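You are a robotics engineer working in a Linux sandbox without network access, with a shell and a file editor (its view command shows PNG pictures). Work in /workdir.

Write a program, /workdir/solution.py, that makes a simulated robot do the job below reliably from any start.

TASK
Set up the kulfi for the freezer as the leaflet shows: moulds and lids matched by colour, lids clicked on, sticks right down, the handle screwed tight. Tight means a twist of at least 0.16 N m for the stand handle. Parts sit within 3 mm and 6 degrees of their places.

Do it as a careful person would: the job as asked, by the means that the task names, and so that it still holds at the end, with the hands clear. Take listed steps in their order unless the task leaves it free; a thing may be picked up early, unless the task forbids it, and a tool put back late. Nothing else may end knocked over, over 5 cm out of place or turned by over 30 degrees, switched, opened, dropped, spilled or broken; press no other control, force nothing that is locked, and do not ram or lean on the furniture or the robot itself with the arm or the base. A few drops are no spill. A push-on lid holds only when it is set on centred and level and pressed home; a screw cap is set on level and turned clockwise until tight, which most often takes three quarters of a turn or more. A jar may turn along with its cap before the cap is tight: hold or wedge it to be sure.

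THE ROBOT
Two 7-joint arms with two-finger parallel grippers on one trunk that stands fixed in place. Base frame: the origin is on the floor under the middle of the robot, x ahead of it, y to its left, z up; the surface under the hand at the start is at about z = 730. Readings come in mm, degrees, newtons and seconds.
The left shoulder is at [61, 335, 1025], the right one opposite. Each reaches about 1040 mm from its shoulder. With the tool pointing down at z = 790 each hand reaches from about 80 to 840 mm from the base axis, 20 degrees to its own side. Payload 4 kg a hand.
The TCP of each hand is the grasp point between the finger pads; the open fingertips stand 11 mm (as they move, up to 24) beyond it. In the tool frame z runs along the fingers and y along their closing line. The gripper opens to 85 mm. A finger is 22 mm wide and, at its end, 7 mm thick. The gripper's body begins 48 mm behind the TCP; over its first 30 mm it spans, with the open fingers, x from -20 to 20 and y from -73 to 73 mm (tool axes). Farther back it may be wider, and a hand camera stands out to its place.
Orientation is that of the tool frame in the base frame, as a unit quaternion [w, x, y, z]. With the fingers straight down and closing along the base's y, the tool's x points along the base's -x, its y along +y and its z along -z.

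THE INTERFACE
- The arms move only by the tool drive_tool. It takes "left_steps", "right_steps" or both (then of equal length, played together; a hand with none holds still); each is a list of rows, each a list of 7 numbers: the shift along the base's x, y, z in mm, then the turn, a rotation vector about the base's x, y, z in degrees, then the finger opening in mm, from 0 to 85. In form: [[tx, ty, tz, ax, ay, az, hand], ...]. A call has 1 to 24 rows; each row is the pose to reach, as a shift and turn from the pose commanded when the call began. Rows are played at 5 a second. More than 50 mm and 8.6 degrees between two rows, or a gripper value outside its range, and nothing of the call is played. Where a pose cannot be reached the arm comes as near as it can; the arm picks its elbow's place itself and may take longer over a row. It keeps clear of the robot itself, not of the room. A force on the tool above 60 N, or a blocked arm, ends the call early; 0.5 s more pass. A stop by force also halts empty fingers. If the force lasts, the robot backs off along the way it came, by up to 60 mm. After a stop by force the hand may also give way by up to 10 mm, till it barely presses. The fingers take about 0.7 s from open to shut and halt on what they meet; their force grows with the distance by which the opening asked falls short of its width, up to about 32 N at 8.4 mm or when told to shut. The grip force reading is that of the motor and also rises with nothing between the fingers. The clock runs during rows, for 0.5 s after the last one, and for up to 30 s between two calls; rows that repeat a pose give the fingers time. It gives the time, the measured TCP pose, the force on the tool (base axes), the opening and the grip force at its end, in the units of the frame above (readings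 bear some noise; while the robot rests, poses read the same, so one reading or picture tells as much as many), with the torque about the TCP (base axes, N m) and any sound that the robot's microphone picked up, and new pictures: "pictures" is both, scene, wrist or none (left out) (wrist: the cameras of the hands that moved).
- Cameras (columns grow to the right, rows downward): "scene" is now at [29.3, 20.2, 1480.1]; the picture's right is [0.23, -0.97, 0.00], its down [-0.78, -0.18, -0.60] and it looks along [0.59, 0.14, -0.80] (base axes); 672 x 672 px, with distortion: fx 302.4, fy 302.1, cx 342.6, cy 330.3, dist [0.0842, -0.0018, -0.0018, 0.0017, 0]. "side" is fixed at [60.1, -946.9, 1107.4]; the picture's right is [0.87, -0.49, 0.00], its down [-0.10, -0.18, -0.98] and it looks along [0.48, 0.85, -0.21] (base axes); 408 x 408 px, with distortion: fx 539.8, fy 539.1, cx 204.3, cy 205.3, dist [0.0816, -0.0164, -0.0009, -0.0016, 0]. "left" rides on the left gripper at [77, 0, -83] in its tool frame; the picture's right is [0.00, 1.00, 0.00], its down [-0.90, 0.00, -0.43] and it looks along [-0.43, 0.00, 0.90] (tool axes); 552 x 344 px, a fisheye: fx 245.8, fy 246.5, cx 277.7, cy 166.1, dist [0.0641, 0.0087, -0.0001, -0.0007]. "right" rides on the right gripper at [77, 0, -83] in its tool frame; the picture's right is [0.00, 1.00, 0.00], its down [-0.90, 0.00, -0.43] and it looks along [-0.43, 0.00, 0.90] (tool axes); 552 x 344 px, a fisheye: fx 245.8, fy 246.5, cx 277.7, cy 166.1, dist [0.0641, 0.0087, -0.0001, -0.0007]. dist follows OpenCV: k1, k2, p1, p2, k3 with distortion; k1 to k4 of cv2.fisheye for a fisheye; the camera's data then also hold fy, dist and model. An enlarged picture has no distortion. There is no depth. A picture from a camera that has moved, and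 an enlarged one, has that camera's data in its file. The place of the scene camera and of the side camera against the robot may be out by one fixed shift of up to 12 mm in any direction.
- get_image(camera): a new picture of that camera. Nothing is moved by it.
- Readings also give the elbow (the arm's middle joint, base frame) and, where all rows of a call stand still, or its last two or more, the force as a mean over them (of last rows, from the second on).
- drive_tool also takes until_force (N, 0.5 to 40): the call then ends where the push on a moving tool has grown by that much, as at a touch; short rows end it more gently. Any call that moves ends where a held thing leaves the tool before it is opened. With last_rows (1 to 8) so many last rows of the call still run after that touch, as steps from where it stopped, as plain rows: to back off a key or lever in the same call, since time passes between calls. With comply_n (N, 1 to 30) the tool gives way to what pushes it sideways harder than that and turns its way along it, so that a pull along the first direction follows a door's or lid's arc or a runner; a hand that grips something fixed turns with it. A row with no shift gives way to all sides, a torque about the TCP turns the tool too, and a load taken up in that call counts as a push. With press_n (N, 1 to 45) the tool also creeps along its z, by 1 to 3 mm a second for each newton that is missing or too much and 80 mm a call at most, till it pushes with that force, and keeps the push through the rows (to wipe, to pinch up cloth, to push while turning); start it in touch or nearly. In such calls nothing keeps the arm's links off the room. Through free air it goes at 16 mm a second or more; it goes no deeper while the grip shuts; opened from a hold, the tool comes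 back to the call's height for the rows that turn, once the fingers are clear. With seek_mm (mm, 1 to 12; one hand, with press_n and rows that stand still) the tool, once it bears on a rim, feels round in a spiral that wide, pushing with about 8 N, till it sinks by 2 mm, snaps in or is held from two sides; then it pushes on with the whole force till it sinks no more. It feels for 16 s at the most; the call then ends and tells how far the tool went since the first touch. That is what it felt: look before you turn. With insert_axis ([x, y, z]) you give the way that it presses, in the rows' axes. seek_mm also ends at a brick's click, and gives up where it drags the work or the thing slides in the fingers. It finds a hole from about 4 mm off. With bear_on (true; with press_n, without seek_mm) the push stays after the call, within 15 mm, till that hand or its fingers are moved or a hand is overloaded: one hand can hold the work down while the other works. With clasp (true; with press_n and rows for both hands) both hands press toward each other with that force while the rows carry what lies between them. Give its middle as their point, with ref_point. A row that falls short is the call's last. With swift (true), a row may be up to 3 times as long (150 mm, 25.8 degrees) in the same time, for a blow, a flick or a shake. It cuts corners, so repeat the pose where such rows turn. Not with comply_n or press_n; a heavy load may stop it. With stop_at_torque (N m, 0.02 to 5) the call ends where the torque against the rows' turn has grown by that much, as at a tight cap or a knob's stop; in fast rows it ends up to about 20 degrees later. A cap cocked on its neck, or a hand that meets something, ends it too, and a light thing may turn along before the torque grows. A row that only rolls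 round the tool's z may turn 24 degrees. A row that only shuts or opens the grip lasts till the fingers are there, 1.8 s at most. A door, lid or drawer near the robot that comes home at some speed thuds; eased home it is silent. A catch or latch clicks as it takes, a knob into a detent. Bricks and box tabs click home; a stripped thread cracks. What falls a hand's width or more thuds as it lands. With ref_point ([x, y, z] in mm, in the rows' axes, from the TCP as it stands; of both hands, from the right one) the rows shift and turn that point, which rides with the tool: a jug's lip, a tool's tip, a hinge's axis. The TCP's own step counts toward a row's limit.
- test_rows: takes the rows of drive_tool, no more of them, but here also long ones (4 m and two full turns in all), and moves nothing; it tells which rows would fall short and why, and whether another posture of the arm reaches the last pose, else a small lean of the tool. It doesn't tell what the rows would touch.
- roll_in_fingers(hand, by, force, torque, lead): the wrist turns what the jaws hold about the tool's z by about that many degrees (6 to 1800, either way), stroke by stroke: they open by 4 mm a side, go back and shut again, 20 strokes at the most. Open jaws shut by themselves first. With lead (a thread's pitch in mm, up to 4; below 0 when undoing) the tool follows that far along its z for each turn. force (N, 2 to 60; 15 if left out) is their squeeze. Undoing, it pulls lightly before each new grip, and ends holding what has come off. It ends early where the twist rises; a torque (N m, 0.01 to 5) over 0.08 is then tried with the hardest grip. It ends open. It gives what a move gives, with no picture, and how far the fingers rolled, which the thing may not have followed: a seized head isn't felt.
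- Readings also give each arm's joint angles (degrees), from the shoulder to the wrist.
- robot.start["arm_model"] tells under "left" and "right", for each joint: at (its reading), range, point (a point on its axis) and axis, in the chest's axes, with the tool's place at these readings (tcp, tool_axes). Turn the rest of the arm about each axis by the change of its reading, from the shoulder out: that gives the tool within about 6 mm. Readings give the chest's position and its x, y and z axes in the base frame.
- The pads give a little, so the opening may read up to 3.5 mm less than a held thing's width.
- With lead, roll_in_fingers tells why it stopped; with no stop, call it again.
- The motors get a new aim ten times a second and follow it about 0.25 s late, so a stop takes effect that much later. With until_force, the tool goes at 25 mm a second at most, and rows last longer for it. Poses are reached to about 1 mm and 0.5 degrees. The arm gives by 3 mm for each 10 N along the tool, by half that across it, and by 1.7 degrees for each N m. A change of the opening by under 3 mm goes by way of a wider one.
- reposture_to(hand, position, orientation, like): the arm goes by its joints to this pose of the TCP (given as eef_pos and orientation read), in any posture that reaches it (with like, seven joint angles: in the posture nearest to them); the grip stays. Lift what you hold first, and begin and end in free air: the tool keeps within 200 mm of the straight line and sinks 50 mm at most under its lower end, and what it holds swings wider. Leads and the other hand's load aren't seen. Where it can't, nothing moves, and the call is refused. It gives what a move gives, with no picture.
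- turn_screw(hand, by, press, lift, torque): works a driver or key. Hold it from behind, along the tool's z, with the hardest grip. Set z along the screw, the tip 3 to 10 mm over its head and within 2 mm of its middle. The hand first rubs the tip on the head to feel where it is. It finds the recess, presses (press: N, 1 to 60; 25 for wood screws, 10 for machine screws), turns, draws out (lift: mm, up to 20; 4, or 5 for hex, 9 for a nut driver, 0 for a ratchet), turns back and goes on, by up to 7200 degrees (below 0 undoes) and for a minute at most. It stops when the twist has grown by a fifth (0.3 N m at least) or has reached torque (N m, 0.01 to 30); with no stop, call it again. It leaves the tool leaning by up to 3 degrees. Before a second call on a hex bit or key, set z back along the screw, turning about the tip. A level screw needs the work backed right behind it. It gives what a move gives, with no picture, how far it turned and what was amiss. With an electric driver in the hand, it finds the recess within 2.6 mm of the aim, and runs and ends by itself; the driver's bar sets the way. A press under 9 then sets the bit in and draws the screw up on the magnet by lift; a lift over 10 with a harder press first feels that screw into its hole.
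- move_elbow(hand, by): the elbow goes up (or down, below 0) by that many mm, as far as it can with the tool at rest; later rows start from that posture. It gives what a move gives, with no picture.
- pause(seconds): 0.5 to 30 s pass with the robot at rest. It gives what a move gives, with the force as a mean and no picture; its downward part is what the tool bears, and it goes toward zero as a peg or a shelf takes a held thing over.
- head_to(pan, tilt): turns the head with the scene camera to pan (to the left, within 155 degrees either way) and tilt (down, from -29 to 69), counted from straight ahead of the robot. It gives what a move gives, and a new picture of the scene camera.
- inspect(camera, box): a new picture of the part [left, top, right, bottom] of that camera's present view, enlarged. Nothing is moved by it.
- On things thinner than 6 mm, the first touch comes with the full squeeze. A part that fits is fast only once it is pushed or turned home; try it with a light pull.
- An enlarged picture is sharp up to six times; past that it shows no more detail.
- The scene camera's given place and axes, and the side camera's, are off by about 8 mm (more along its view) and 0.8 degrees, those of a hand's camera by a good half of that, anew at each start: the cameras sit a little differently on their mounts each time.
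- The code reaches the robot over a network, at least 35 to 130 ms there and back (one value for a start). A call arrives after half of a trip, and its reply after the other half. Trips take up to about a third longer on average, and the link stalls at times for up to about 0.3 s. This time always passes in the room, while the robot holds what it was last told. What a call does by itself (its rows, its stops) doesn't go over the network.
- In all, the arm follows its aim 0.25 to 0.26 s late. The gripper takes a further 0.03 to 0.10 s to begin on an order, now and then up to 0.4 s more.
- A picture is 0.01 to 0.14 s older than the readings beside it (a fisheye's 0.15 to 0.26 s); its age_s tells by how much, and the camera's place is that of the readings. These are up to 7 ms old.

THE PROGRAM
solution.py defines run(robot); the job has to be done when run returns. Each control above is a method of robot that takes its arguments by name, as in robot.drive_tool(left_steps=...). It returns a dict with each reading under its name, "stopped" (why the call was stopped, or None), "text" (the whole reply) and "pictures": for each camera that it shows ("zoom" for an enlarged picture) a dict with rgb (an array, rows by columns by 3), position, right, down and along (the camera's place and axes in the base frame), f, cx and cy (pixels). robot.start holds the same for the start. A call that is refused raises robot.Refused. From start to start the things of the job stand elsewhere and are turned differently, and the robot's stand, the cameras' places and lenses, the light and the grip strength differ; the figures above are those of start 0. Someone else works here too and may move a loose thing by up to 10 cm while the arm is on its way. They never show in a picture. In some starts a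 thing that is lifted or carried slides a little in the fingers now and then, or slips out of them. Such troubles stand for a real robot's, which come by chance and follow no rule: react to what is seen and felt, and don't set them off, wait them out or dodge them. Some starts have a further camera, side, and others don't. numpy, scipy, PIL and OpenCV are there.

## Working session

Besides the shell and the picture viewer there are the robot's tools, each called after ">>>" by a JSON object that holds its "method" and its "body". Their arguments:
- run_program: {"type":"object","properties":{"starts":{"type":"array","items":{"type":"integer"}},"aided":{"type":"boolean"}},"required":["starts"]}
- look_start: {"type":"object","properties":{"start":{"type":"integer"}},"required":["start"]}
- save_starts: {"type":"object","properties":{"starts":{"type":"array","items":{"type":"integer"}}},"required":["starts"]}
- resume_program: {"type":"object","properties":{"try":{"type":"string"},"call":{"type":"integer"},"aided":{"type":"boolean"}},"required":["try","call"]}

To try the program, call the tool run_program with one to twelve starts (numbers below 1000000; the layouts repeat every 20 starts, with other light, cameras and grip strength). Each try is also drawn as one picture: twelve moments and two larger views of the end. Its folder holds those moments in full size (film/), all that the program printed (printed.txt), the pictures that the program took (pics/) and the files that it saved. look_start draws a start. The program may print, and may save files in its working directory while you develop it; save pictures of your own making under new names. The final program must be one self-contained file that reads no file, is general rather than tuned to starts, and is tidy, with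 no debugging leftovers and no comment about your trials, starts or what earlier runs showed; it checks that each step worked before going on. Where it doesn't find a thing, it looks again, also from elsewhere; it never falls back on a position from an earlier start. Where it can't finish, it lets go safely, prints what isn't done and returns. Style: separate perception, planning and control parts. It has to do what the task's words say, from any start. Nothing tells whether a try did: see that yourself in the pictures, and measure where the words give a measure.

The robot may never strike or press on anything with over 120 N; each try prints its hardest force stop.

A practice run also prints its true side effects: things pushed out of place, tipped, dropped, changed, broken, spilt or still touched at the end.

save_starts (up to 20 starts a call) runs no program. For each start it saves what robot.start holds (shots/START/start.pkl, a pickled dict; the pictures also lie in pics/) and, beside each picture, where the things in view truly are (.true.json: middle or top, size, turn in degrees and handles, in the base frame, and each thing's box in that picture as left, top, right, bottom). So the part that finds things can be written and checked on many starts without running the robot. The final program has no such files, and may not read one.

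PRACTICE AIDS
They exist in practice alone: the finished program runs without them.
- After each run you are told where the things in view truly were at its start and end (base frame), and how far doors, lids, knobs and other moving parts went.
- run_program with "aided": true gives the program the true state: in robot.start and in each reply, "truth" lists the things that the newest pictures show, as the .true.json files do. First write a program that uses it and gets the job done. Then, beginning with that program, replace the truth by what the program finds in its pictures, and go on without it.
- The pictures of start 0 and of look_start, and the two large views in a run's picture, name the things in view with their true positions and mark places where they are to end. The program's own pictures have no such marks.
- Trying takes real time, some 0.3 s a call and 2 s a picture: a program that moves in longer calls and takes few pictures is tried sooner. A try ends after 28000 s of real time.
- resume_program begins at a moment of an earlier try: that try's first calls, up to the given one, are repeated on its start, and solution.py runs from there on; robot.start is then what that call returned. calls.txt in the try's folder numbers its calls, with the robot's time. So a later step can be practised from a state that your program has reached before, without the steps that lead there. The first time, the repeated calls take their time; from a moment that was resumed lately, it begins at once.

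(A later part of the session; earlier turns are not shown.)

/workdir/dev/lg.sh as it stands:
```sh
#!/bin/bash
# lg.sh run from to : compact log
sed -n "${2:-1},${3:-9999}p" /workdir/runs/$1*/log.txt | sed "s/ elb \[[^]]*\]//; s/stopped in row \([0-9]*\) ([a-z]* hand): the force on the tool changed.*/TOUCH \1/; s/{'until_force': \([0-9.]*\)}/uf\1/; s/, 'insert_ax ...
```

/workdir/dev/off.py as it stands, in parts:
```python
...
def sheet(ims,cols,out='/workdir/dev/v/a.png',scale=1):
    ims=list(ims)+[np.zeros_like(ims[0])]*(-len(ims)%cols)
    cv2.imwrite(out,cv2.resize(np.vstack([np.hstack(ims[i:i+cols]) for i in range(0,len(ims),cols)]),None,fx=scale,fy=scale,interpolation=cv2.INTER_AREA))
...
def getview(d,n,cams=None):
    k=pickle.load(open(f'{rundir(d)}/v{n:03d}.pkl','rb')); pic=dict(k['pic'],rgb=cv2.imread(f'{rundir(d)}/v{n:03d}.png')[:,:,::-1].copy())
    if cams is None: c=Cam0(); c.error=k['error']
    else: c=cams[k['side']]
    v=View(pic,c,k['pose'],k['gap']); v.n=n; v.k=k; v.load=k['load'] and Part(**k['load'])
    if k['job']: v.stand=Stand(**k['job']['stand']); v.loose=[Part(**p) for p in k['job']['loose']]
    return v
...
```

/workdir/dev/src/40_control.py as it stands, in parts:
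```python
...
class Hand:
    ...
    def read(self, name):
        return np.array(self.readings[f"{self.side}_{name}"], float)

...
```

>>> {"method": "run_program", "body": {"starts": [2,9], "aided": true}}

```text
start 2: the program ran to its end; ended at 751 s after 264 calls; force stops 0; side effects: kulfi mould1 on the floor; picture: runs/026_start2/film.png
truly, at the start (base frame, mm): kulfi stand middle [694.0, 95.0, 764.0], turned -91.0 degrees; green kulfi mould middle [650.0, 318.0, 779.0], turned -90.0 degrees; kulfi stick middle [544.0, -69.0, 798.0], turned -87.0 degrees; orange kulfi mould middle [545.0, 160.0, 774.0], turned 106.0 degrees; kulfi stick middle [546.0, -105.0, 798.0], turned -87.0 degrees; pink kulfi mould middle [530.0, 484.0, 774.0], turned 147.0 degrees; kulfi stick middle [549.0, -141.0, 798.0], turned -87.0 degrees; green kulfi mould middle [560.0, 318.0, 779.0], turned -90.0 degrees; kulfi stick middle [551.0, -177.0, 798.0], turned -87.0 degrees; orange kulfi mould middle [717.0, 254.0, 774.0], turned -77.0 degrees; kulfi stick middle [553.0, -212.0, 798.0], turned -87.0 degrees; pink kulfi mould middle [773.0, 369.0, 774.0], turned 30.0 degrees; kulfi stick middle [555.0, -248.0, 798.0], turned -87.0 degrees; green mould lid middle [670.0, -248.0, 739.0], turned -72.0 degrees; orange mould lid middle [633.0, -171.0, 739.0], turned -177.0 degrees; pink mould lid middle [782.0, -63.0, 739.0], turned -53.0 degrees
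truly, at the end (base frame, mm): kulfi stand middle [696.0, 88.0, 764.0], turned -89.0 degrees; green kulfi mould middle [696.0, 152.0, 779.0], turned -91.0 degrees; kulfi stick middle [544.0, -69.0, 798.0], turned -87.0 degrees; orange kulfi mould middle [588.0, 487.0, 17.0], turned 105.0 degrees; kulfi stick middle [546.0, -105.0, 798.0], turned -87.0 degrees; pink kulfi mould middle [530.0, 484.0, 774.0], turned 147.0 degrees; kulfi stick middle [549.0, -141.0, 798.0], turned -87.0 degrees; green kulfi mould middle [697.0, 25.0, 782.0], turned -109.0 degrees; kulfi stick middle [551.0, -177.0, 798.0], turned -87.0 degrees; orange kulfi mould middle [717.0, 254.0, 774.0], turned -77.0 degrees; kulfi stick middle [553.0, -212.0, 798.0], turned -87.0 degrees; pink kulfi mould middle [773.0, 369.0, 774.0], turned 30.0 degrees; kulfi stick middle [555.0, -248.0, 798.0], turned -87.0 degrees; green mould lid middle [641.0, -37.0, 741.0], turned 139.0 degrees; orange mould lid middle [632.0, -172.0, 739.0], turned -178.0 degrees; pink mould lid middle [782.0, -63.0, 739.0], turned -53.0 degrees
Mishap: dropped for the test
Mishap: dropped for the test
Mishap: the green lid does not go into its place
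Mishap: the place for the green lid cannot be made out
Mishap: the green lid does not go into its place
Not done: 2 x green lid, 2 x orange lid, 2 x pink lid, 2 x orange mould, 2 x pink mould, 6 x stick, 1 x handle

start 9: the program ran to its end; ended at 583 s after 186 calls; force stops 0; side effects: none; picture: runs/026_start9/film.png
truly, at the start (base frame, mm): kulfi stand middle [690.0, 240.0, 764.0], turned -90.0 degrees; green kulfi mould middle [650.0, 468.0, 779.0], turned -90.0 degrees; kulfi stick middle [585.0, 71.0, 798.0], turned -93.0 degrees; orange kulfi mould middle [554.0, 285.0, 774.0], turned 29.0 degrees; kulfi stick middle [583.0, 35.0, 798.0], turned -93.0 degrees; pink kulfi mould middle [625.0, 623.0, 774.0], turned -9.0 degrees; kulfi stick middle [581.0, -1.0, 798.0], turned -93.0 degrees; green kulfi mould middle [560.0, 468.0, 779.0], turned -90.0 degrees; kulfi stick middle [580.0, -37.0, 798.0], turned -93.0 degrees; orange kulfi mould middle [650.0, 390.0, 779.0], turned -90.0 degrees; kulfi stick middle [578.0, -73.0, 798.0], turned -93.0 degrees; pink kulfi mould middle [741.0, 427.0, 774.0], turned -114.0 degrees; kulfi stick middle [576.0, -109.0, 798.0], turned -93.0 degrees; green mould lid middle [654.0, -93.0, 739.0], turned -109.0 degrees; orange mould lid middle [670.0, 12.0, 739.0], turned -66.0 degrees; pink mould lid middle [757.0, 78.0, 739.0], turned 16.0 degrees
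truly, at the end (base frame, mm): kulfi stand middle [690.0, 239.0, 764.0], turned -90.0 degrees; green kulfi mould middle [650.0, 468.0, 779.0], turned -90.0 degrees; kulfi stick middle [585.0, 71.0, 798.0], turned -93.0 degrees; orange kulfi mould middle [744.0, 208.0, 779.0], turned 25.0 degrees; kulfi stick middle [583.0, 35.0, 798.0], turned -93.0 degrees; pink kulfi mould middle [625.0, 623.0, 774.0], turned -9.0 degrees; kulfi stick middle [581.0, -1.0, 798.0], turned -93.0 degrees; green kulfi mould middle [690.0, 175.0, 779.0], turned -65.0 degrees; kulfi stick middle [580.0, -37.0, 798.0], turned -93.0 degrees; orange kulfi mould middle [650.0, 390.0, 779.0], turned -89.0 degrees; kulfi stick middle [578.0, -73.0, 798.0], turned -93.0 degrees; pink kulfi mould middle [741.0, 427.0, 774.0], turned -114.0 degrees; kulfi stick middle [576.0, -109.0, 798.0], turned -93.0 degrees; green mould lid middle [654.0, -93.0, 739.0], turned -109.0 degrees; orange mould lid middle [742.0, 142.0, 739.0], turned -162.0 degrees; pink mould lid middle [757.0, 78.0, 739.0], turned 16.0 degrees
Mishap: dropped for the test
Mishap: the left hand was stopped: stopped in row 4 (left hand): the force on the tool changed by as much as was asked; the commanded pose now lies on the row's line, as far along as the tool got
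Mishap: dropped for the test
Mishap: no lid can be got at
Mishap: the green lid is no longer where it was seen
Mishap: the right hand was stopped: out of reach
Not done: 2 x green lid, 2 x orange lid, 2 x pink lid, 2 x pink mould, 1 x green mould, 1 x orange mould, 6 x stick, 1 x handle
```

```bash
cd /workdir/dev; grep -n "DROP" ../runs/026_start2/log.txt; W=250 ./lg.sh 026_start2 | grep -v " drive \| fit \[" | cut -c1-260 | head -150
```

```text
48: 108.1    DROP orange mould(600.5,145.1,873.9 t0.3 s0.67)
152: 235.6    DROP green lid(658.8,-141.3,894.8 t54.9 s1.00)
 0.0 >> survey
 0.0 TRUTH call 1 stand(694,95,764 y-91 t0) green mould(650,318,779 y-90 t0) stick(544,-69,798 y-87 t2) orange mould(545,160,774 y106 t0) stick(546,-105,798 y-87 t2) pink mould(530,484,774 y147 t0) stick(549,-141,798 y-87 t2) green mould(560,318,779 
 13.0 LOOK 1
 15.9 LOOK 2
 18.9 LOOK 3
 27.6 LOOK 4
 31.7 LOOK 5
 35.8 LOOK 6
 45.8 LOOK 7
 48.1 LOOK 8
 51.1 LOOK 9
 56.2 LOOK 10
 60.5 LOOK 11
 64.9 LOOK 12
 64.9 << survey stand [693.76 95.59 730. ] 88.4 board 279 green lid(669.4,-247.9,729.5 t0.0 s0.95) green lid(859.9,-243.9,729.3 t0.0 s0.90) orange lid(772.0,-161.1,730.7 t0.0 s0.97) orange lid(632.0,-170.2,730.7 t0.0 s0.97) pink lid(782.0,-62.8,730.2
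 64.9 >> pick right orange mould(545.5,160.2,730.4 t0.0 s0.93) 45.709301851120216 20
 99.6 LOOK 13
 99.6 >> grasp right orange mould(545.2,161.4,730.7 t0.0 s0.67) 45.709301851120216 20
 104.1 << grasp 
 104.1 TRUTH call 33 orange mould(544,161,809 y106 t1)
 105.9 << pick 
 105.9 TRUTH call 34 orange mould(600,144,917 y102 t1)
 108.1 DROP orange mould(600.5,145.1,873.9 t0.3 s0.67)
 108.1 TRUTH call 35 orange mould(462,70,730 y179 t75)
 109.1 TRUTH call 36 orange mould(385,558,17 y22 t85)
 110.7 >> clear_hands
 110.7 TRUTH call 37 orange mould(407,210,17 y0 t85)
 111.8 TRUTH call 38 orange mould(394,213,17 y-26 t85)
 115.9 << clear_hands 
 115.9 >> survey
 115.9 TRUTH call 39 orange mould(615,423,17 y-80 t85)
 118.7 TRUTH call 40 orange mould(614,428,17 y-81 t85)
 118.7 LOOK 14
 118.7 TRUTH call 41 orange mould(588,487,17 y105 t85)
 121.6 LOOK 15
 124.5 LOOK 16
 130.7 LOOK 17
 133.4 LOOK 18
 136.4 LOOK 19
 136.4 FALLEN [16, 19, 15, 18, 17, 14] None 54 s
 136.4 << survey stand [693.78 95.26 730. ] 88.3 board 280 green lid(669.2,-248.2,730.3 t0.0 s0.95) green lid(859.5,-244.1,729.8 t0.0 s0.90) orange lid(771.7,-161.3,730.7 t0.0 s0.97) orange lid(631.9,-170.4,730.9 t0.0 s0.94) pink lid(781.8,-63.2,730.
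 169.8 >> pick left green mould(650.7,317.7,731.3 t0.0 s0.88) -1.694617347352437 15
 173.0 LOOK 20
 173.0 >> grasp left green mould(650.9,317.7,733.9 t0.0 s0.67) -1.694617347352437 15
 177.4 << grasp 
 177.4 TRUTH call 57 green mould(649,319,814 y-90 t0)
 179.2 << pick 
 179.2 >> put_in left 0 [694.6 158.5 824.9 -15.6 15. -0. ]
 179.2 >> sight left 0 [694.6 158.5 824.9 -15.6 15. -0. ]
 179.2 TRUTH call 58 green mould(651,171,903 y-104 t0)
 182.4 LOOK 21
 182.4 HELD 21 green mould(651.8,169.8,858.5 t0.8 s0.93) foot off (tool) [ 0.4 0.6 -0.4] turn [-0.7 0.4 -0.2]
 182.4 << sight 
 182.4 >> insert left green mould(695.9,158.1,735.0 t0.0 s0.00) [694.6 158.5 824.9 -15.6 15. -0. ]
 182.4 TRUTH call 60 green mould(694,159,852 y-104 t1)
 184.4 TRUTH call 61 green mould(694,159,835 y-104 t1)
 185.7 TRUTH call 62 green mould(695,159,779 y-104 t1)
 189.3 << insert 
 191.8 << put_in 
 191.8 >> pick left green mould(560.7,317.7,729.2 t0.0 s0.78) -1.9924083157826522 15
 196.1 LOOK 22
 196.1 >> grasp left green mould(561.0,317.8,735.0 t0.0 s0.70) -1.9924083157826522 15
 200.6 << grasp 
 200.6 TRUTH call 69 green mould(560,318,814 y-90 t0)
 202.5 << pick 
 202.5 >> put_in left 3 [691.5 32.6 824.9 -25.7 15. -0. ]
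 202.5 >> sight left 3 [691.5 32.6 824.9 -25.7 15. -0. ]
 202.5 TRUTH call 70 green mould(649,52,902 y-114 t0)
 206.3 LOOK 23
 206.3 HELD 23 green mould(649.8,52.0,857.1 t0.2 s0.87) foot off (tool) [-0.4 -0.7 0.6] turn [ 0.1 -0.2 0. ]
 206.3 << sight 
 206.3 >> insert left green mould(692.6,32.1,735.0 t0.0 s0.00) [691.5 32.6 824.9 -25.7 15. -0. ]
 206.3 TRUTH call 72 green mould(691,33,853 y-114 t0)
 209.0 TRUTH call 73 green mould(692,32,834 y-114 t0)
 210.5 TRUTH call 74 green mould(692,32,779 y-114 t0)
 214.3 << insert 
 216.3 << put_in 
 223.2 >> pick right green lid(669.2,-248.2,730.3 t0.0 s0.95) 8.130974855606711 15
 227.1 LOOK 24
 227.1 >> grasp right green lid(670.3,-247.4,730.1 t0.0 s1.00) 8.130974855606711 15
 231.5 << grasp 
 231.5 << pick 
 231.5 TRUTH call 82 green mould lid(651,-143,900 y-68 t55)
 235.6 DROP green lid(658.8,-141.3,894.8 t54.9 s1.00)
 235.6 TRUTH call 83 green mould lid(664,-2,741 y-85 t174)
 236.6 TRUTH call 84 green mould lid(664,-3,739 y-98 t180)
 238.2 >> clear_hands
 243.6 << clear_hands 
 243.6 >> survey
 246.5 LOOK 25
 249.6 LOOK 26
 252.5 LOOK 27
 258.3 LOOK 28
 261.1 LOOK 29
 264.1 LOOK 30
 264.1 << survey stand [693.72 95.25 730. ] 88.4 board 279 green lid(859.5,-244.2,729.8 t0.0 s0.90) green lid(664.6,-0.6,730.4 t0.0 s0.77) orange lid(771.7,-161.4,730.7 t0.0 s0.95) orange lid(630.9,-171.6,731.0 t0.0 s0.92) pink lid(781.8,-63.3,730.4 
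 264.1 >> examine green lid(664.6,-0.6,730.4 t0.0 s0.77)
 298.7 LOOK 31
 302.9 LOOK 32
 307.0 LOOK 33
 307.0 FALLEN [31, 32, 33] ('green lid(663.8,-2.9,738.8 t7.6 s0.85)', array([662.6, -2.6, 748.3]), array([-0.13, 0.03, 0.99])) 3 s
 307.0 << examine green lid(663.8,-2.9,738.8 t7.6 s0.85) mid [662.56 -2.62 748.27] axis [-0.13 0.03 0.99]
 307.0 >> pick right green lid(663.8,-2.9,738.8 t7.6 s0.85) 58.90486212769295 15
 316.5 LOOK 34
 316.5 >> grasp right green lid(664.0,-2.1,738.1 t7.6 s0.85) 58.90486212769295 15
 319.3 TRUTH call 109 green mould lid(662,-2,740 y-98 t179)
 320.8 << grasp 
 320.8 << pick 
 320.8 >> put_in right 3 [690.3 31.3 837.8 30.3 15. 0. ]
 320.8 >> sight right 3 [690.3 31.3 837.8 30.3 15. 0. ]
 320.8 TRUTH call 110 green mould lid(635,0,859 y-125 t136)
 324.4 LOOK 35
 324.4 HELD 35 green lid(637.5,2.2,858.1 t10.3 s0.83) foot off (tool) [-1.3 -1.5 -0.6] turn [-0.6 10.3 -0.2]
 324.4 << sight 
 324.4 >> insert right green lid(693.0,32.7,812.6 t0.0 s0.00) [690.3 31.3 837.8 30.3 15. 0. ]
 324.4 TRUTH call 112 green mould lid(689,32,847 y-120 t126)
 328.0 TRUTH call 113 green mould lid(691,30,841 y-122 t130)
 330.5 TRUTH call 115 green mould(694,33,779 y-115 t2) green mould lid(693,32,837 y-129 t143)
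 332.7 << insert 
 332.7 >> sight right 3 [690.3 31.3 837.8 30.3 15. 0. ]
 332.7 TRUTH call 116 green mould lid(640,2,856 y-129 t143)
 335.5 LOOK 36
 335.5 HELD 36 green lid(640.6,2.7,854.2 t18.6 s0.93) foot off (tool) [ 0.1 0.8 -2.2] turn [ -0.3 -18.1 0.2]
 335.5 << sight 
 335.5 >> insert right green lid(692.6,32.5,812.6 t0.0 s0.00) [690.3 31.3 837.8 30.3 15. 0. ]
 335.5 TRUTH call 118 green mould lid(692,32,841 y-132 t161)
 338.5 TRUTH call 119 green mould lid(692,30,833 y-132 t162)
 341.3 TRUTH call 121 green mould lid(695,32,832 y-133 t165)
 343.5 << insert 
 343.5 >> sight right 3 [690.3 31.3 837.8 30.3 15. 0. ]
 346.1 LOOK 37
 346.1 HELD 37 green lid(639.2,1.9,853.5 t14.9 s0.98) foot off (tool) [-1.8 -0.2 0.7] turn [ -0.1 -13.5 0.2]
 346.1 << sight 
 346.1 >> insert right green lid(692.6,32.9,812.6 t0.0 s0.00) [690.3 31.3 837.8 30.3 15. 0. ]
 346.1 TRUTH call 124 green mould lid(692,31,845 y-133 t175)
 349.5 TRUTH call 125 green mould lid(692,32,832 y-133 t176)
 352.5 TRUTH call 127 green mould lid(695,34,831 y-132 t176)
 369.7 << insert 
 369.7 >> sight right 3 [690.3 31.3 837.8 30.3 15. 0. ]
 369.7 TRUTH call 128 green mould lid(644,2,859 y-133 t176)
 372.3 LOOK 38
 372.3 HELD 38 green lid(644.3,3.1,856.4 t0.9 s1.00) foot off (tool) [0.1 0.5 0.4] turn [-0. -0.4 -0. ]
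 372.3 << sight 
 372.3 >> insert right green lid(694.1,33.4,812.6 t0.0 s0.00) [690.3 31.3 837.8 30.3 15. 0. ]
 372.3 TRUTH call 130 green mould lid(697,34,846 y-133 t176)
 395.3 << insert 
 395.3 !! put_in Trouble the green lid does not go into its place
 395.3 >> clear_hands
 395.3 >> put_back right
 395.3 TRUTH call 134 green mould lid(666,-2,780 y-102 t154)
```

View /workdir/runs/026_start2/film.png

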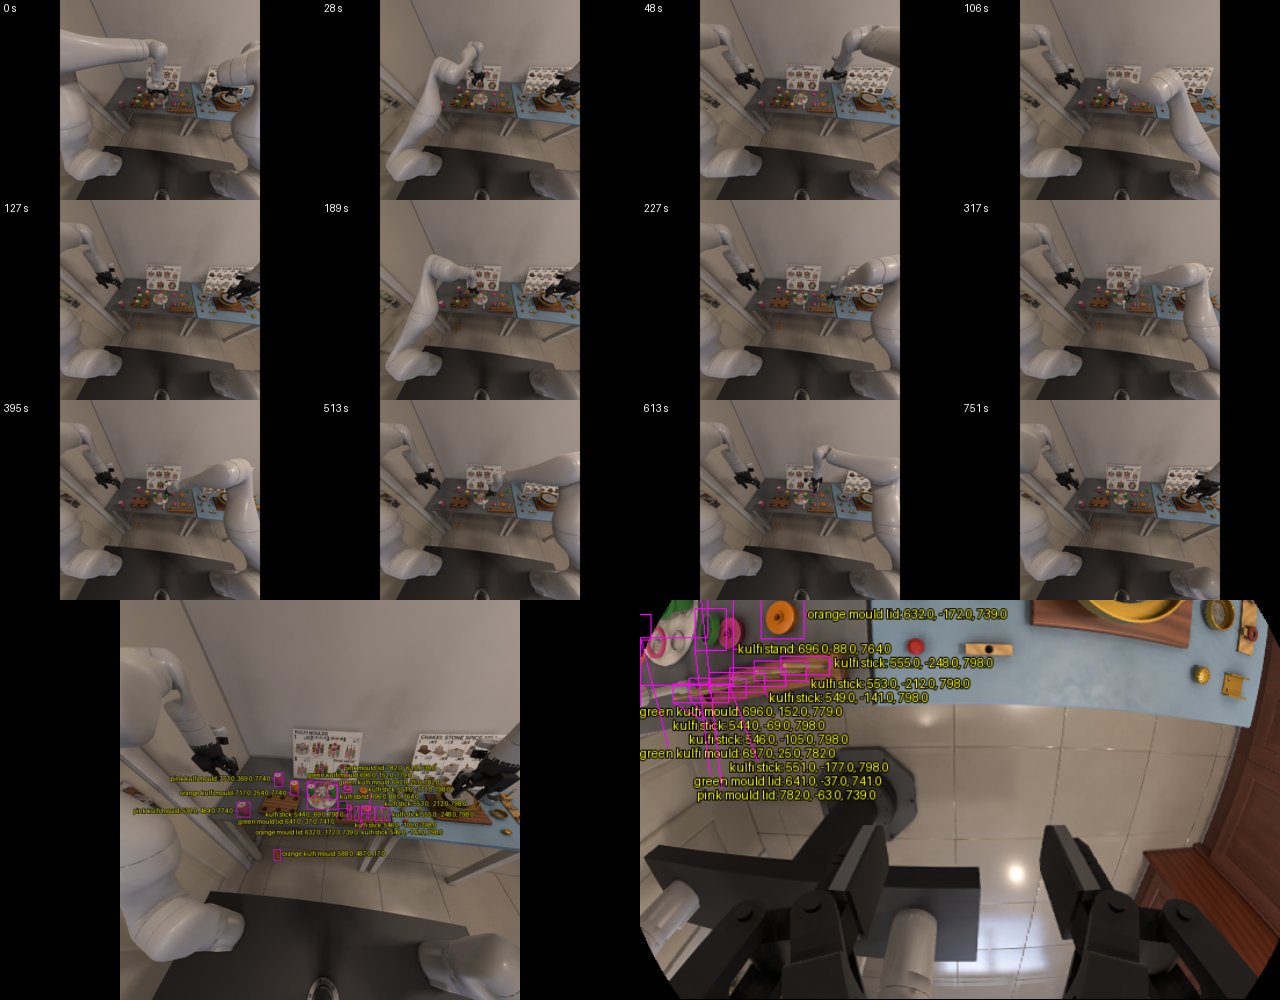

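```bash
cd /workdir/dev; cat > t13.py <<'E'
exec(open('off.py').read())
vs=[getview('026_start2',n) for n in (31,32,33)]
sheet([v.picture['rgb'][:,:,::-1] for v in vs],3,scale=0.9)
E
python3 t13.py; W=230 ./lg.sh 026_start9 | awk '$1>60' | grep -v " fit \[" | cut -c1-230 | head -120
```

```text
 62.4 drive r 18 -> [640. 195.1 919.6 42.5 24.9 0.1] miss [ 0.3 -0.4 0.6] gap 85.2 F [-0.5 -0.5 -0.3] Tz -0.03
 62.4 LOOK 11
 66.7 drive r 18 -> [638. 180.3 956.9 -29.3 8.4 23.7] miss [-0.1 -0.4 -0.1] gap 85.2 F [-1.1 -0.5 -0.5] Tz -0.04
 66.7 LOOK 12
 66.7 << survey stand [689.52 240.16 730. ] -90.0 board 273 green lid(654.0,-93.7,729.9 t0.0 s0.95) green lid(770.8,-86.4,729.9 t0.0 s0.95) orange lid(763.1,7.5,730.4 t0.0 s0.97) orange lid(669.4,11.5,730.3 t0.0 s0.96) pink lid(75
 100.8 drive r 17 -> [ 480.3 -428.8 1061.9 -0.1 -0. 0. ] miss [-0.3 -1.2 -1.9] gap 85.2 F [-0.3 -0.1 -0.3] Tz 0.01
 100.8 >> pick left green mould(559.0,468.7,733.0 t0.0 s0.83) 14.965984022273917 15
 103.8 drive l 12 -> [557.7 468.8 868.3 15.1 15. 0.1] miss [ 0.3 -0.4 0.7] gap 58.4 F [-0.5 0.4 0.2] Tz 0.02
 103.8 LOOK 13
 103.8 >> grasp left green mould(559.4,468.0,733.9 t0.0 s0.70) 14.965984022273917 15
 106.6 drive l 7 uf6 -> [558. 467.2 823.3 15.1 14.9 0.1] miss [0.4 0.5 0.5] gap 58.4 F [ 0.2 -0.2 0.2] Tz 0.01
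 108.3 drive l 1 -> [558.1 467.2 823.5 15.1 14.9 0.1] miss [0.1 0.4 0.1] gap 39.3 F [ 0.2 -0.5 1.2] Tz 0.0
 108.3 << grasp 
 108.3 TRUTH call 35 green mould(560,468,814 y-90 t0)
 110.1 drive l 6 -> [558.2 467.9 858.5 15.1 14.9 0.1] miss [ 0. -0.3 0.1] gap 39.3 F [ 0.7 0.6 -0.6] Tz 0.0
 110.1 << pick 
 110.1 TRUTH call 36 green mould(602,426,919 y-95 t0)
 112.3 drive l 8 -> [599.6 425.7 964.2 10.5 14.9 0. ] miss [ 0.4 -0.1 -1.6] gap 39.3 F [ 0.1 1.1 -0.8] Tz 0.0
 112.3 DROP green mould(601.1,426.0,874.6 t0.0 s0.70)
 112.3 TRUTH call 37 green mould(608,363,768 y127 t111)
 113.3 drive l 1 -> [599.9 425.6 965. 10.5 15. 0. ] miss [-0. 0. -1.9] gap 49.8 F [-0.1 0.1 0.1] Tz 0.03 heard: thud
 113.3 TRUTH call 38 green mould(607,354,764 y129 t110)
 114.8 drive l 5 -> [599.8 425.6 964.8 10.5 14.9 0. ] miss [ 0.1 0. -1.7] gap 49.8 F [-1. -0.9 -0.1] Tz -0.01
 114.8 >> clear_hands
 116.0 drive l 3 -> [ 589.5 424.3 1004.3 10.7 15. -0. ] miss [ 0.2 -0.6 -0.8] gap 49.8 F [ 0.7 -0.1 -0.2] Tz 0.02
 117.7 drive l 5 -> [ 482.2 428.9 1061.6 0. 0.1 -0.1] miss [-2.2 1.1 -1.6] gap 49.8 F [ 0. 0.7 -0.6] Tz 0.0
 117.7 << clear_hands 
 117.7 >> survey
 120.5 drive l 11 -> [ 599.7 481.1 1111.4 -0.2 28.1 -0.1] miss [ 0.3 -1.1 -1.4] gap 85.4 F [-1.3 0. -0.3] Tz 0.04
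 120.5 LOOK 14
 123.4 drive l 11 -> [ 630.6 330. 1092.8 -0. 8.1 0.2] miss [-0.6 0. -2.8] gap 85.4 F [ 1.5 -0.4 0.2] Tz 0.0
 123.4 LOOK 15
 126.3 drive l 11 -> [ 599.5 160.3 1110.1 -0.1 27.9 0. ] miss [ 0.5 -0.3 -0.1] gap 85.4 F [ 0.3 0.1 -0.1] Tz 0.0
 126.3 LOOK 16
 128.8 drive l 9 -> [ 478.9 427. 1059.5 0.2 -0. -0.1] miss [1.1 3. 0.5] gap 85.4 F [ 0.2 -0.8 -0.6] Tz -0.01
 132.0 drive r 13 -> [ 628.5 -249. 1088.7 -0.2 7.9 0.1] miss [ 1.5 -1. 1.3] gap 85.2 F [ 0.2 -0.8 0.5] Tz -0.01
 132.0 LOOK 17
 134.7 drive r 10 -> [ 599.1 -162. 1109.6 0.3 28.2 -0.1] miss [0.9 2. 0.4] gap 85.2 F [-0.4 1.1 -0.3] Tz 0.02
 134.7 LOOK 18
 137.7 drive r 11 -> [ 620.4 -29.7 1079.6 -0.1 8.3 -0.2] miss [-0.4 -0.3 0.4] gap 85.2 F [ 0.1 -1. -0.2] Tz 0.0
 137.7 LOOK 19
 137.7 FALLEN [15, 16, 14, 19, 18, 17] ('green mould(598.9,394.9,779.9 t111.0 s0.95)', array([605.9, 354.5, 764.1]), array([ 0.16, -0.92, -0.36])) 11 s
 137.7 << survey stand [689.6 240.26 730. ] -90.0 board 272 green lid(654.1,-93.9,729.7 t0.0 s0.96) green lid(770.9,-86.5,729.8 t0.0 s0.94) orange lid(763.2,7.4,730.3 t0.0 s0.96) orange lid(669.5,11.5,730.1 t0.0 s0.96) pink lid(75
 137.7 >> examine green mould(598.9,394.9,779.9 t111.0 s0.95)
 171.2 drive r 14 -> [ 479.2 -430.6 1059.1 0.1 0.1 -0. ] miss [0.8 0.6 0.9] gap 85.2 F [-0.3 -0.6 -0.9] Tz 0.02
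 175.2 drive l 17 -> [592.4 364.2 973. 72.1 1.9 -4.6] miss [-0.5 -0.5 0.7] gap 85.4 F [ 0.7 0.7 -0.6] Tz -0.01
 175.2 LOOK 20
 178.9 drive l 15 -> [577.8 353. 932. 2. 10.2 0.1] miss [-0.7 0.7 1.3] gap 85.4 F [-0.4 0. -0.4] Tz 0.01
 178.9 LOOK 21
 183.1 drive l 17 -> [592.5 344.2 972.8 -67.7 1.6 4.6] miss [0.7 0.3 0.9] gap 85.4 F [-0.1 0.1 0.5] Tz 0.01
 183.1 LOOK 22
 183.1 FALLEN [20, 21, 22] ('green mould(599.1,394.1,783.1 t112.7 s0.79)', array([606. , 354.1, 766.2]), array([ 0.16, -0.91, -0.39])) 2 s
 183.1 << examine green mould(599.1,394.1,783.1 t112.7 s0.79) mid [605.96 354.12 766.15] axis [ 0.16 -0.91 -0.39]
 183.1 RESCUE ('left', 'h', 40, 'open', 48, array([597.7, 359.2, 775.5, 77.2, 2.1, -45. ]), 'cost', np.float64(2.7), 'axis(tool)', array([-0.87, 0. , 0.5 ]), 'slot', 0, 'lean', 30) 1 s
 183.1 >> pick_up left 
 191.8 drive l 24 -> [596.8 358.3 918.4 59.8 1.9 -39. ] miss [ 0.3 -0.9 -0.4] gap 48.4 F [ 0.5 -0.5 0.3] Tz 0.0
 194.0 drive l 7 -> [597.6 359.7 819.4 77. 2. -45. ] miss [ 0.1 -0.5 1.1] gap 48.4 F [0. 0.2 0.5] Tz 0.02
 194.0 TRUTH call 63 green mould(610,340,760 y136 t104)
 196.4 drive l 4 uf5 -> [598.1 359.8 787.7 77. 2.2 -44.9] miss [-0.4 -0.6 -4.2] gap 48.4 F [0.3 0.7 0.2] Tz 0.0 TOUCH 4
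 196.4 !! pick_up Trouble the left hand was stopped: TOUCH 4
 196.4 >> clear_hands
 197.4 drive l 2 -> [569.6 365.5 816. 77.1 2.1 -45. ] miss [ 0.7 -0.4 -0. ] gap 48.4 F [-1.5 0.2 0.4] Tz -0.02
 202.5 drive l 22 -> [ 479.7 428.3 1059.3 0. -0.1 0. ] miss [0.3 1.7 0.7] gap 48.4 F [-1.2 -0.7 0.5] Tz -0.07
 202.5 << clear_hands 
 202.5 >> survey
 205.3 drive l 11 -> [ 569.6 549.1 1110.1 -0.3 28. 0.1] miss [ 0.4 0.9 -0.1] gap 85.2 F [0.3 1. 0.1] Tz 0.0
 205.3 LOOK 23
 208.2 drive l 11 -> [ 601.3 398.4 1089.4 0.1 8. 0.1] miss [-1.3 1.6 0.6] gap 85.2 F [-0.4 0.4 -0.2] Tz 0.0
 208.2 LOOK 24
 211.2 drive l 11 -> [ 570.9 229.7 1109.3 0.4 28.1 -0.3] miss [-0.9 0.3 0.7] gap 85.2 F [ 0.1 -1. -1. ] Tz -0.01
 211.2 LOOK 25
 213.9 drive l 10 -> [ 481.4 430.9 1060.4 -0. 0.1 0.1] miss [-1.4 -0.9 -0.4] gap 85.2 F [ 0. 0.2 -0.2] Tz -0.01
 217.3 drive r 14 -> [ 599.7 -181.1 1086.9 0.1 7.9 -0. ] miss [0.3 1.1 3.1] gap 85.2 F [-0.3 0.6 0.7] Tz 0.01
 217.3 LOOK 26
 220.0 drive r 10 -> [ 569.7 -88.1 1110.2 0.3 27.9 -0.1] miss [ 0.3 -1.9 -0.2] gap 85.2 F [ 0.5 -0.4 0.1] Tz 0.0
 220.0 LOOK 27
 223.0 drive r 10 -> [ 590.2 38.7 1080.4 0. 8.3 -0.1] miss [-0.2 1.3 -0.4] gap 85.2 F [0. 0.2 0.4] Tz 0.0
 223.0 LOOK 28
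 223.0 FALLEN [25, 24, 28, 23, 27, 26] ('green mould(611.7,383.0,770.7 t104.7 s0.89)', array([609.9, 340.5, 759.5]), array([-0.04, -0.97, -0.25])) 24 s
 223.0 << survey stand [689.73 240.13 730. ] -90.0 board 284 green lid(771.0,-86.6,730.0 t0.0 s0.94) green lid(654.2,-94.0,730.0 t0.0 s0.92) orange lid(763.3,7.4,730.2 t0.0 s0.97) orange lid(669.6,11.4,730.4 t0.0 s0.96) pink lid(7
 223.0 >> examine green mould(611.7,383.0,770.7 t104.7 s0.89)
 256.7 drive r 15 -> [ 480.7 -429.5 1060.7 0.1 0.1 -0. ] miss [-0.7 -0.5 -0.7] gap 85.2 F [-0.2 0.4 0.2] Tz 0.03
 260.8 drive l 17 -> [594.6 350.6 975.1 70.6 1.7 -4.7] miss [ 1.5 -0.5 -1.4] gap 85.2 F [ 0.4 -0.3 -0.2] Tz 0.0
 260.8 LOOK 29
 264.9 drive l 17 -> [580.2 339.9 933.3 0.6 10.2 -0.2] miss [0.9 0.6 0. ] gap 85.2 F [0.1 0.6 0.4] Tz 0.0
 264.9 LOOK 30
 269.1 drive l 17 -> [596.5 332.7 972.9 -69.5 1.9 4.7] miss [ 0.5 -1.8 0.8] gap 85.2 F [ 0.3 0.1 -1.6] Tz 0.01
 269.1 LOOK 31
 269.1 FALLEN [29, 30, 31] ('green mould(611.9,382.6,775.2 t107.1 s0.77)', array([610. , 340.6, 762.2]), array([-0.04, -0.95, -0.29])) 4 s
 269.1 << examine green mould(611.9,382.6,775.2 t107.1 s0.77) mid [609.96 340.55 762.2 ] axis [-0.04 -0.95 -0.29]
 269.1 RESCUE ('left', 'h', 40, 'open', 48, array([610.1, 343. , 774.3, 87.3, 7.1, -0. ]), 'cost', np.float64(0.4), 'axis(tool)', array([-0.98, -0. , 0.17]), 'slot', 0, 'lean', 30) 1 s
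 269.1 >> pick_up left 
 279.3 drive l 24 -> [609.9 342.7 896.7 87.6 7. -0. ] miss [0.2 0.3 0.3] gap 48.4 F [-0.6 0. 0.3] Tz 0.02
 280.5 drive l 2 -> [610.4 343. 817.9 87.5 7. -0. ] miss [-0.3 0. 1.4] gap 48.4 F [-0.6 0.2 0.4] Tz 0.03
 282.5 drive l 4 uf5 -> [610.3 342.5 781.6 87.5 7. -0. ] miss [-0.2 0.5 0.7] gap 48.4 F [ 0. 0.9 -0.1] Tz -0.01
 284.3 drive l 6 uf3 -> [609.4 343.3 775. 87.2 7. -0.2] miss [ 0.7 -0.3 -0.7] gap 48.4 F [-0.2 -0.9 -1. ] Tz 0.03
 285.5 drive l 1 -> [609.1 343.1 775. 87. 7. 0. ] miss [ 0.8 -0. -0.5] gap 34.4 F [-0.2 0.1 -0.4] Tz -0.03
 285.5 TRUTH call 91 green mould(609,339,790 y135 t104)
 287.1 drive l 5 -> [609.7 343.2 805.1 87. 7. -0.1] miss [ 0.2 -0.1 -0.6] gap 34.4 F [-0.2 -0.8 -1.2] Tz 0.02
 287.1 << pick_up 
 287.1 >> hand_over left right 30
 287.1 TRUTH call 92 green mould(600,31,941 y-111 t47)
 291.2 drive l 17 -> [600.2 45.6 946.7 90.4 -49.8 0.3] miss [-0.2 -1.3 1.2] gap 34.4 F [ 0.1 0.7 -0.4] Tz 0.0
 294.8 drive r 15 -> [ 597.1 -100.9 1052.1 -23.8 18.4 54.1] miss [1.9 0.4 0.6] gap 58.5 F [ 0. -0.1 -0.3] Tz 0.02
 296.7 drive r 6 -> [ 600. -42.3 1005.1 -23.8 18.4 54.1] miss [-1.3 -0.5 -0.2] gap 58.5 F [ 0.3 -0.2 -0.6] Tz 0.01
 296.7 LOOK 32
 296.7 HELD 32 green mould(599.8,66.5,912.8 t49.0 s0.93) foot off (tool) [ 0.1 -0.2 1.3] turn [-0. -1.4 -0. ]
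 296.7 >> grasp right green mould(599.8,66.5,912.8 t49.0 s0.93) 0 30
 299.8 drive r 7 uf6 -> [598.1 0.7 971.2 -23.4 18.9 53.2] miss [ 0.1 -1.7 0.3] gap 58.5 F [-1.2 -0.6 0.6] Tz -0.04
 301.5 drive r 1 -> [598. -0.2 970.9 -23.4 18.9 53.1] miss [ 0.2 -0.3 0.5] gap 39.6 F [-1.3 0.1 0.6] Tz -0.08
 301.5 << grasp 
 302.5 drive l 1 -> [600.3 45.9 946.9 90.3 -49.8 0.2] miss [-0.2 -1.2 0.6] gap 48.5 F [ 0.4 0.2 -0.5] Tz -0.01
 304.1 drive l 5 -> [ 600.7 114.5 1005.7 90.3 -49.8 0.2] miss [-0.6 0.2 -0.7] gap 48.5 F [-0.7 0.6 -0.2] Tz -0.01
 307.8 drive l 15 -> [ 480.9 430.4 1060.6 -0.2 -0. 0.1] miss [-0.9 -0.4 -0.6] gap 48.5 F [ 0.3 -0.4 0.5] Tz 0.01
 307.8 << hand_over 
 307.8 >> put_in right 0 [688.2 175.9 824.5 39.1 30. -0. ]
 307.8 >> sight right 0 [688.2 175.9 824.5 39.1 30. -0. ]
 307.8 TRUTH call 101 green mould(656,148,903 y-65 t3)
 313.1 drive r 22 -> [653.6 147.8 945.7 39. 30.1 0.2] miss [-0.5 -0.5 0.8] gap 39.6 F [ 0.8 0.4 -0.7] Tz 0.0
 313.1 LOOK 33
```

View /workdir/dev/v/a.png

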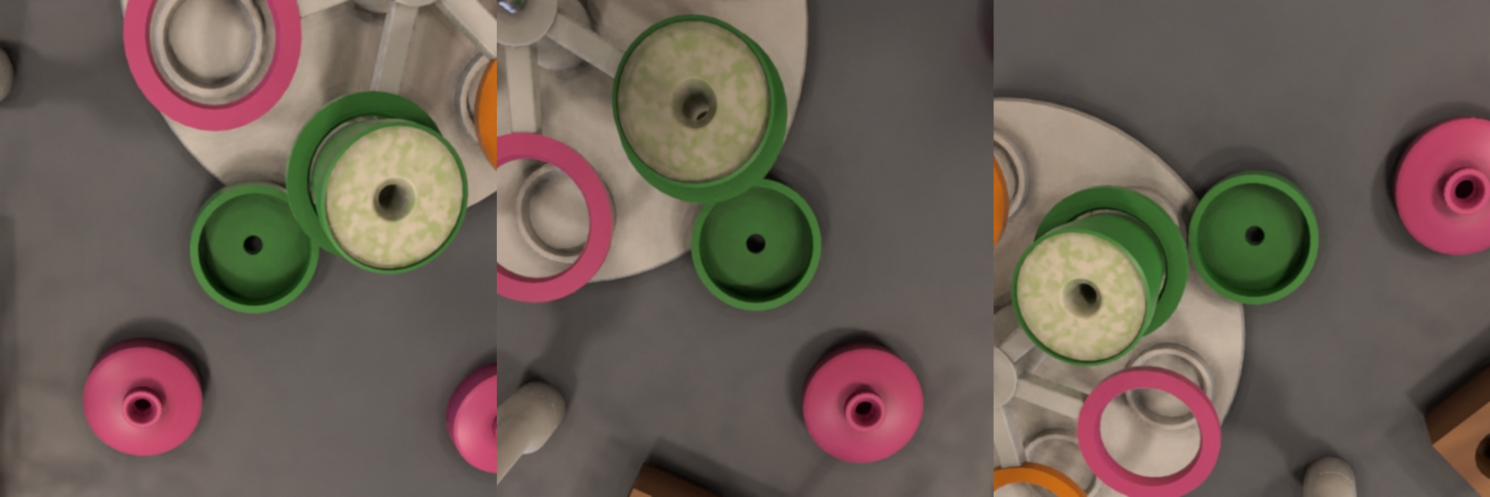

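```bash
cd /workdir/dev; W=230 ./lg.sh 026_start9 | awk '$1>313' | grep -v " fit \[\|LOOK\|gap 85" | cut -c1-230 | head -120; grep -n "out of reach" -B6 ../runs/026_start9/log.txt | cut -c1-330 | head -12
```

```text
 313.1 drive r 22 -> [653.6 147.8 945.7 39. 30.1 0.2] miss [-0.5 -0.5 0.8] gap 39.6 F [ 0.8 0.4 -0.7] Tz 0.0
 313.1 HELD 33 green mould(656.6,149.7,857.1 t0.7 s0.94) foot off (tool) [0.9 0.6 0.7] turn [-0.3 0.6 -0.2]
 313.1 << sight 
 313.1 >> insert right green mould(690.5,176.0,735.0 t0.0 s0.00) [688.2 175.9 824.5 39.1 30. -0. ]
 313.1 TRUTH call 103 green mould(692,176,854 y-66 t3)
 315.6 drive r 7 -> [689.4 175.6 896.5 38.9 29.8 0.4] miss [-1. -1.1 0.2] gap 39.6 F [ 0.4 -0.2 -0.4] Tz -0.03
 315.6 TRUTH call 104 green mould(691,174,836 y-66 t3)
 317.0 drive r 4 uf4 -> [688.4 174.4 878.6 38.8 29.2 0.6] miss [0. 0.1 0.1] gap 39.6 F [-0.3 0.3 0.6] Tz 0.02
 317.0 TRUTH call 105 green mould(690,176,779 y-65 t2)
 320.7 drive r 15 uf4 -> [687.5 175. 822.3 38.8 29.7 0.6] miss [ 0.9 -0.5 -7.6] gap 39.6 F [-0.2 2.1 -0.2] Tz -0.02 TOUCH 15
 320.7 << insert 
 321.7 drive r 1 -> [688. 173.7 822.1 39. 29.4 0.2] miss [-0.5 1.3 0.2] gap 49.7 F [-0.5 -0.2 -0.1] Tz 0.03
 322.9 drive r 2 -> [688.7 171.4 857.5 39.2 28.9 -0.2] miss [-0.7 2.3 -0.4] gap 49.7 F [-0.2 0.1 0.9] Tz 0.03
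 322.9 << put_in 
 330.6 drive r 19 -> [ 479.2 -430. 1057.7 0.1 0.1 0.1] miss [0.8 0. 2.3] gap 49.7 F [0.7 0.7 0.4] Tz -0.03
 330.6 >> pick left orange mould(553.0,285.4,729.0 t0.0 s0.95) -5.670631073312084 15
 333.8 drive l 13 -> [552.3 284.8 864.7 -5.8 14.9 -0.1] miss [-0.4 0.7 0.3] gap 58.3 F [-0.8 -0.8 0. ] Tz 0.02
 333.8 >> grasp left orange mould(552.6,285.4,728.5 t0.0 s0.75) -5.670631073312084 15
 336.6 drive l 7 uf6 -> [552. 284.3 818.5 -5.8 14.9 -0.1] miss [-0.4 1.2 -0.1] gap 58.3 F [ 0.7 0.1 -0.6] Tz -0.02
 338.3 drive l 1 -> [551.9 284.5 818.8 -5.7 14.8 0. ] miss [-0.2 0.7 -0.4] gap 40.6 F [0.4 0. 0.1] Tz 0.01
 338.3 << grasp 
 338.3 TRUTH call 113 orange mould(554,286,810 y29 t0)
 340.1 drive l 6 -> [552.4 285.5 854.5 -5.7 14.8 0. ] miss [-0.7 -0.3 -1.1] gap 40.6 F [ 0.7 0.6 -0.2] Tz -0.02
 340.1 << pick 
 340.1 >> put_in left 1 [743.9 207.9 824.9 -10.5 15. 0. ]
 340.1 >> sight left 1 [743.9 207.9 824.9 -10.5 15. 0. ]
 340.1 TRUTH call 114 orange mould(702,217,903 y25 t0)
 343.4 drive l 13 -> [701. 216.9 948.1 -10.5 14.8 -0. ] miss [-0.9 -0.9 0.2] gap 40.6 F [ 0. -0.3 -1. ] Tz 0.02
 343.4 HELD 35 orange mould(702.2,217.6,859.0 t0.6 s0.96) foot off (tool) [ 0.9 -1. -1. ] turn [ 0.4 -0.4 0.1]
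 343.4 << sight 
 343.4 >> insert left orange mould(744.4,207.9,735.0 t0.0 s0.00) [743.9 207.9 824.9 -10.5 15. 0. ]
 343.4 TRUTH call 116 orange mould(744,208,852 y25 t0)
 345.9 drive l 7 -> [741.9 208.4 896.7 -10.4 15.3 -0.3] miss [ 0.7 -0.5 0.4] gap 40.6 F [-0.2 -1. -1.6] Tz 0.01
 345.9 TRUTH call 117 orange mould(745,208,834 y25 t0)
 347.3 drive l 4 uf4 -> [743.4 208.5 879. -10.3 15.3 -0.4] miss [-0.8 -0.6 0.1] gap 40.6 F [-0.1 0.1 -1. ] Tz -0.03
 347.3 TRUTH call 118 orange mould(745,208,779 y25 t1)
 350.9 drive l 15 uf4 -> [743.6 208.3 824. -10.4 15.3 -0.3] miss [-0.8 -0.2 -8.9] gap 40.6 F [ 0.8 -0.2 0.1] Tz 0.0 TOUCH 15
 350.9 << insert 
 351.9 drive l 1 -> [743.5 208.3 824. -10.4 15.4 -0.5] miss [0.1 0. 0. ] gap 50.4 F [ 0.7 -0.2 0.3] Tz 0.01
 352.9 drive l 2 -> [742.6 208. 858.7 -10.3 15.3 -0.4] miss [0.9 0.3 0.3] gap 50.4 F [-0.6 -0.1 -0.8] Tz -0.01
 352.9 << put_in 
 352.9 >> pick left orange lid(669.6,11.4,730.4 t0.0 s0.96) -27.822613923628808 10
 359.1 drive l 14 -> [668.8 11.1 796.7 -27.9 10.1 0.2] miss [-0.2 0.8 0.7] gap 62.4 F [-0.1 -0.9 0.3] Tz 0.01
 359.1 >> grasp left orange lid(668.6,12.2,730.4 t0.0 s1.00) -27.822613923628808 10
 361.8 drive l 7 uf6 -> [667.3 13.6 754.9 -27.9 10.1 0.2] miss [ 0.3 -0.9 0.1] gap 62.4 F [-0.4 0.3 0.2] Tz -0.01
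 363.4 drive l 1 -> [667.4 13.7 755.1 -27.9 10.2 0. ] miss [ 0.1 -0.7 -0.1] gap 47.0 F [ 0.3 -0.2 -0.6] Tz -0.03
 363.4 << grasp 
 363.4 << pick 
 363.4 TRUTH call 125 orange mould lid(703,167,899 y-72 t60)
 368.0 drive l 15 -> [688.7 170.6 904.5 -14.5 70. 0.5] miss [-0.2 -0.5 0.1] gap 47.0 F [ 0.5 0.6 -0.6] Tz -0.02
 368.0 DROP orange lid(710.3,165.2,893.6 t59.8 s1.00)
 368.0 TRUTH call 126 orange mould lid(742,142,739 y-162 t180)
 369.0 drive l 1 -> [688.8 170.8 905.2 -14.3 70. 0.2] miss [-0.3 -0.5 -0.6] gap 57.4 F [ 0.3 -0.5 0.4] Tz 0.03
 370.6 drive l 5 -> [688.8 170.8 905.2 -14.3 70. 0.2] miss [-0.3 -0.5 -0.6] gap 57.4 F [-0.2 0. 0.5] Tz -0.03
 370.6 >> clear_hands
 371.8 drive l 3 -> [652.5 180.2 920.4 -14.3 70. 0.2] miss [-0.1 -0.2 -1.5] gap 57.4 F [ 1. 0.5 -0.2] Tz -0.01
 376.8 drive l 13 -> [ 479.8 430.1 1060. 0.2 -0. -0.1] miss [ 0.2 -0.1 0. ] gap 57.4 F [ 0.4 0.4 -0.2] Tz 0.02
 376.8 << clear_hands 
 376.8 >> survey
 397.2 << survey stand [689.89 239.15 730. ] -89.7 board 283 green lid(654.0,-93.8,729.7 t0.0 s0.96) green lid(770.9,-86.5,729.7 t0.0 s0.94) orange lid(763.2,7.5,730.1 t0.0 s0.95) orange lid(743.5,143.4,731.3 t0.0 s0.81) pink lid(
 397.2 >> examine orange lid(743.5,143.4,731.3 t0.0 s0.81)
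 442.7 FALLEN [43, 44, 45] ('orange lid(741.3,142.3,738.8 t1.7 s0.93)', array([741.5, 142.5, 748.3]), array([0.02, 0.02, 1. ])) 2 s
 442.7 << examine orange lid(741.3,142.3,738.8 t1.7 s0.93) mid [741.47 142.5 748.26] axis [0.02 0.02 1. ]
 442.7 >> clear_hands
 452.6 << clear_hands 
 452.6 >> survey
 472.8 << survey stand [689.96 239.01 730. ] -89.7 board 285 green lid(770.9,-86.7,730.1 t0.0 s0.93) green lid(654.1,-94.1,730.0 t0.0 s0.91) orange lid(763.2,7.2,730.3 t0.0 s0.95) orange lid(744.1,144.0,730.4 t0.0 s0.88) pink lid(
 472.8 >> pick right green lid(770.9,-86.7,730.1 t0.0 s0.93) 19.261742737228182 25
 506.7 drive r 16 -> [769.3 -89. 796.7 19.2 25. 0.2] miss [-1.7 1.1 0.4] gap 62.3 F [ 0.2 -0.8 -0.7] Tz 0.0
 506.7 !! pick Trouble the green lid is no longer where it was seen
 506.7 >> clear_hands
 508.0 drive r 2 -> [752.4 -93.8 834.5 19.2 25.1 0.2] miss [ 1. -0.9 -1.5] gap 62.3 F [ 0.5 -0.2 0.6] Tz 0.0
 511.8 drive r 16 -> [ 478.6 -430.7 1059.4 -0.1 -0.1 -0.2] miss [1.4 0.7 0.6] gap 62.3 F [ 0.8 0. -0.1] Tz 0.02
 511.8 << clear_hands 
 511.8 >> survey
 531.5 << survey stand [689.87 239.33 730. ] -89.8 board 279 green lid(831.4,-96.7,730.0 t0.0 s0.95) green lid(654.1,-93.7,730.0 t0.0 s0.94) orange lid(763.2,7.6,729.9 t0.0 s0.94) orange lid(743.9,143.7,731.1 t0.0 s0.74) pink lid(
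 531.5 >> examine green lid(831.4,-96.7,730.0 t0.0 s0.95)
 564.9 !! examine Trouble the right hand was stopped: out of reach
 564.9 >> clear_hands
 582.7 << clear_hands 
 582.7 real 879.3821175098419
284- 528.7 LOOK 57
285- 531.5  drive r 10  -> [ 589.6  -99.3 1081.7    0.2    8.3   -0.2] miss [ 0.4 -0.7 -1.7] gap 85.2 F [ 0.1 -0.3 -0.1] Tz -0.04 elb [   0   45  -67   55 -131  -95  130]
286- 531.5 LOOK 58
287- 531.5    fit [53, 54, 55, 56, 57, 58] base(689.9,239.3,730.0 t0.0 s0.92) moved [-0.1 -0.7  0. ] [0.92 0.98 0.94 0.98 0.99 0.99 0.99] 
288- 531.5 << survey stand [689.87 239.33 730.  ] -89.8 board 279 green lid(831.4,-96.7,730.0 t0.0 s0.95) green lid(654.1,-93.7,730.0 t0.0 s0.94) orange lid(763.2,7.6,729.9 t0.0 s0.94) orange lid(743.9,143.7,731.1 t0.0 s0.74) pink lid(757.2,78.6,729.9 t0.0 s0.96) pink lid(650.9,95.1,730.0 t0.0 s0.93) green mould(649.8,468.3,734.
289- 531.5 >> examine green lid(831.4,-96.7,730.0 t0.0 s0.95)
290: 564.9  drive r 21  -> [ 682.5 -103.8 1021.5   45.1    7.5   -9.7] miss [ 86.5  -2.3 -58.2] gap 85.2 F [-0.2  0.3  0.1] Tz 0.03 elb [   2   67 -101   46  -88 -107  175] right hand out of reach, approached as far as the arm can: row 10 (row 10: joint 7 at its end (1 is at the shoulder); short by 12.0 mm and 5.0 degrees
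291: 564.9 !! examine Trouble the right hand was stopped: out of reach
292- 564.9 >> clear_hands
293: 565.8  drive r 2  -> [ 680.9 -104.6 1027.    45.1    7.5   -9.7] miss [-6.8  1.9 33.6] gap 85.2 F [-0.1 -0.8 -0.7] Tz 0.0 elb [   2   66 -101   45  -88 -107  175] right hand out of reach, approached as far as the arm can: row 1 (row 1: joint 7 at its end (1 is at the shoulder); short by 14.0 mm and 0.0 degrees)
```

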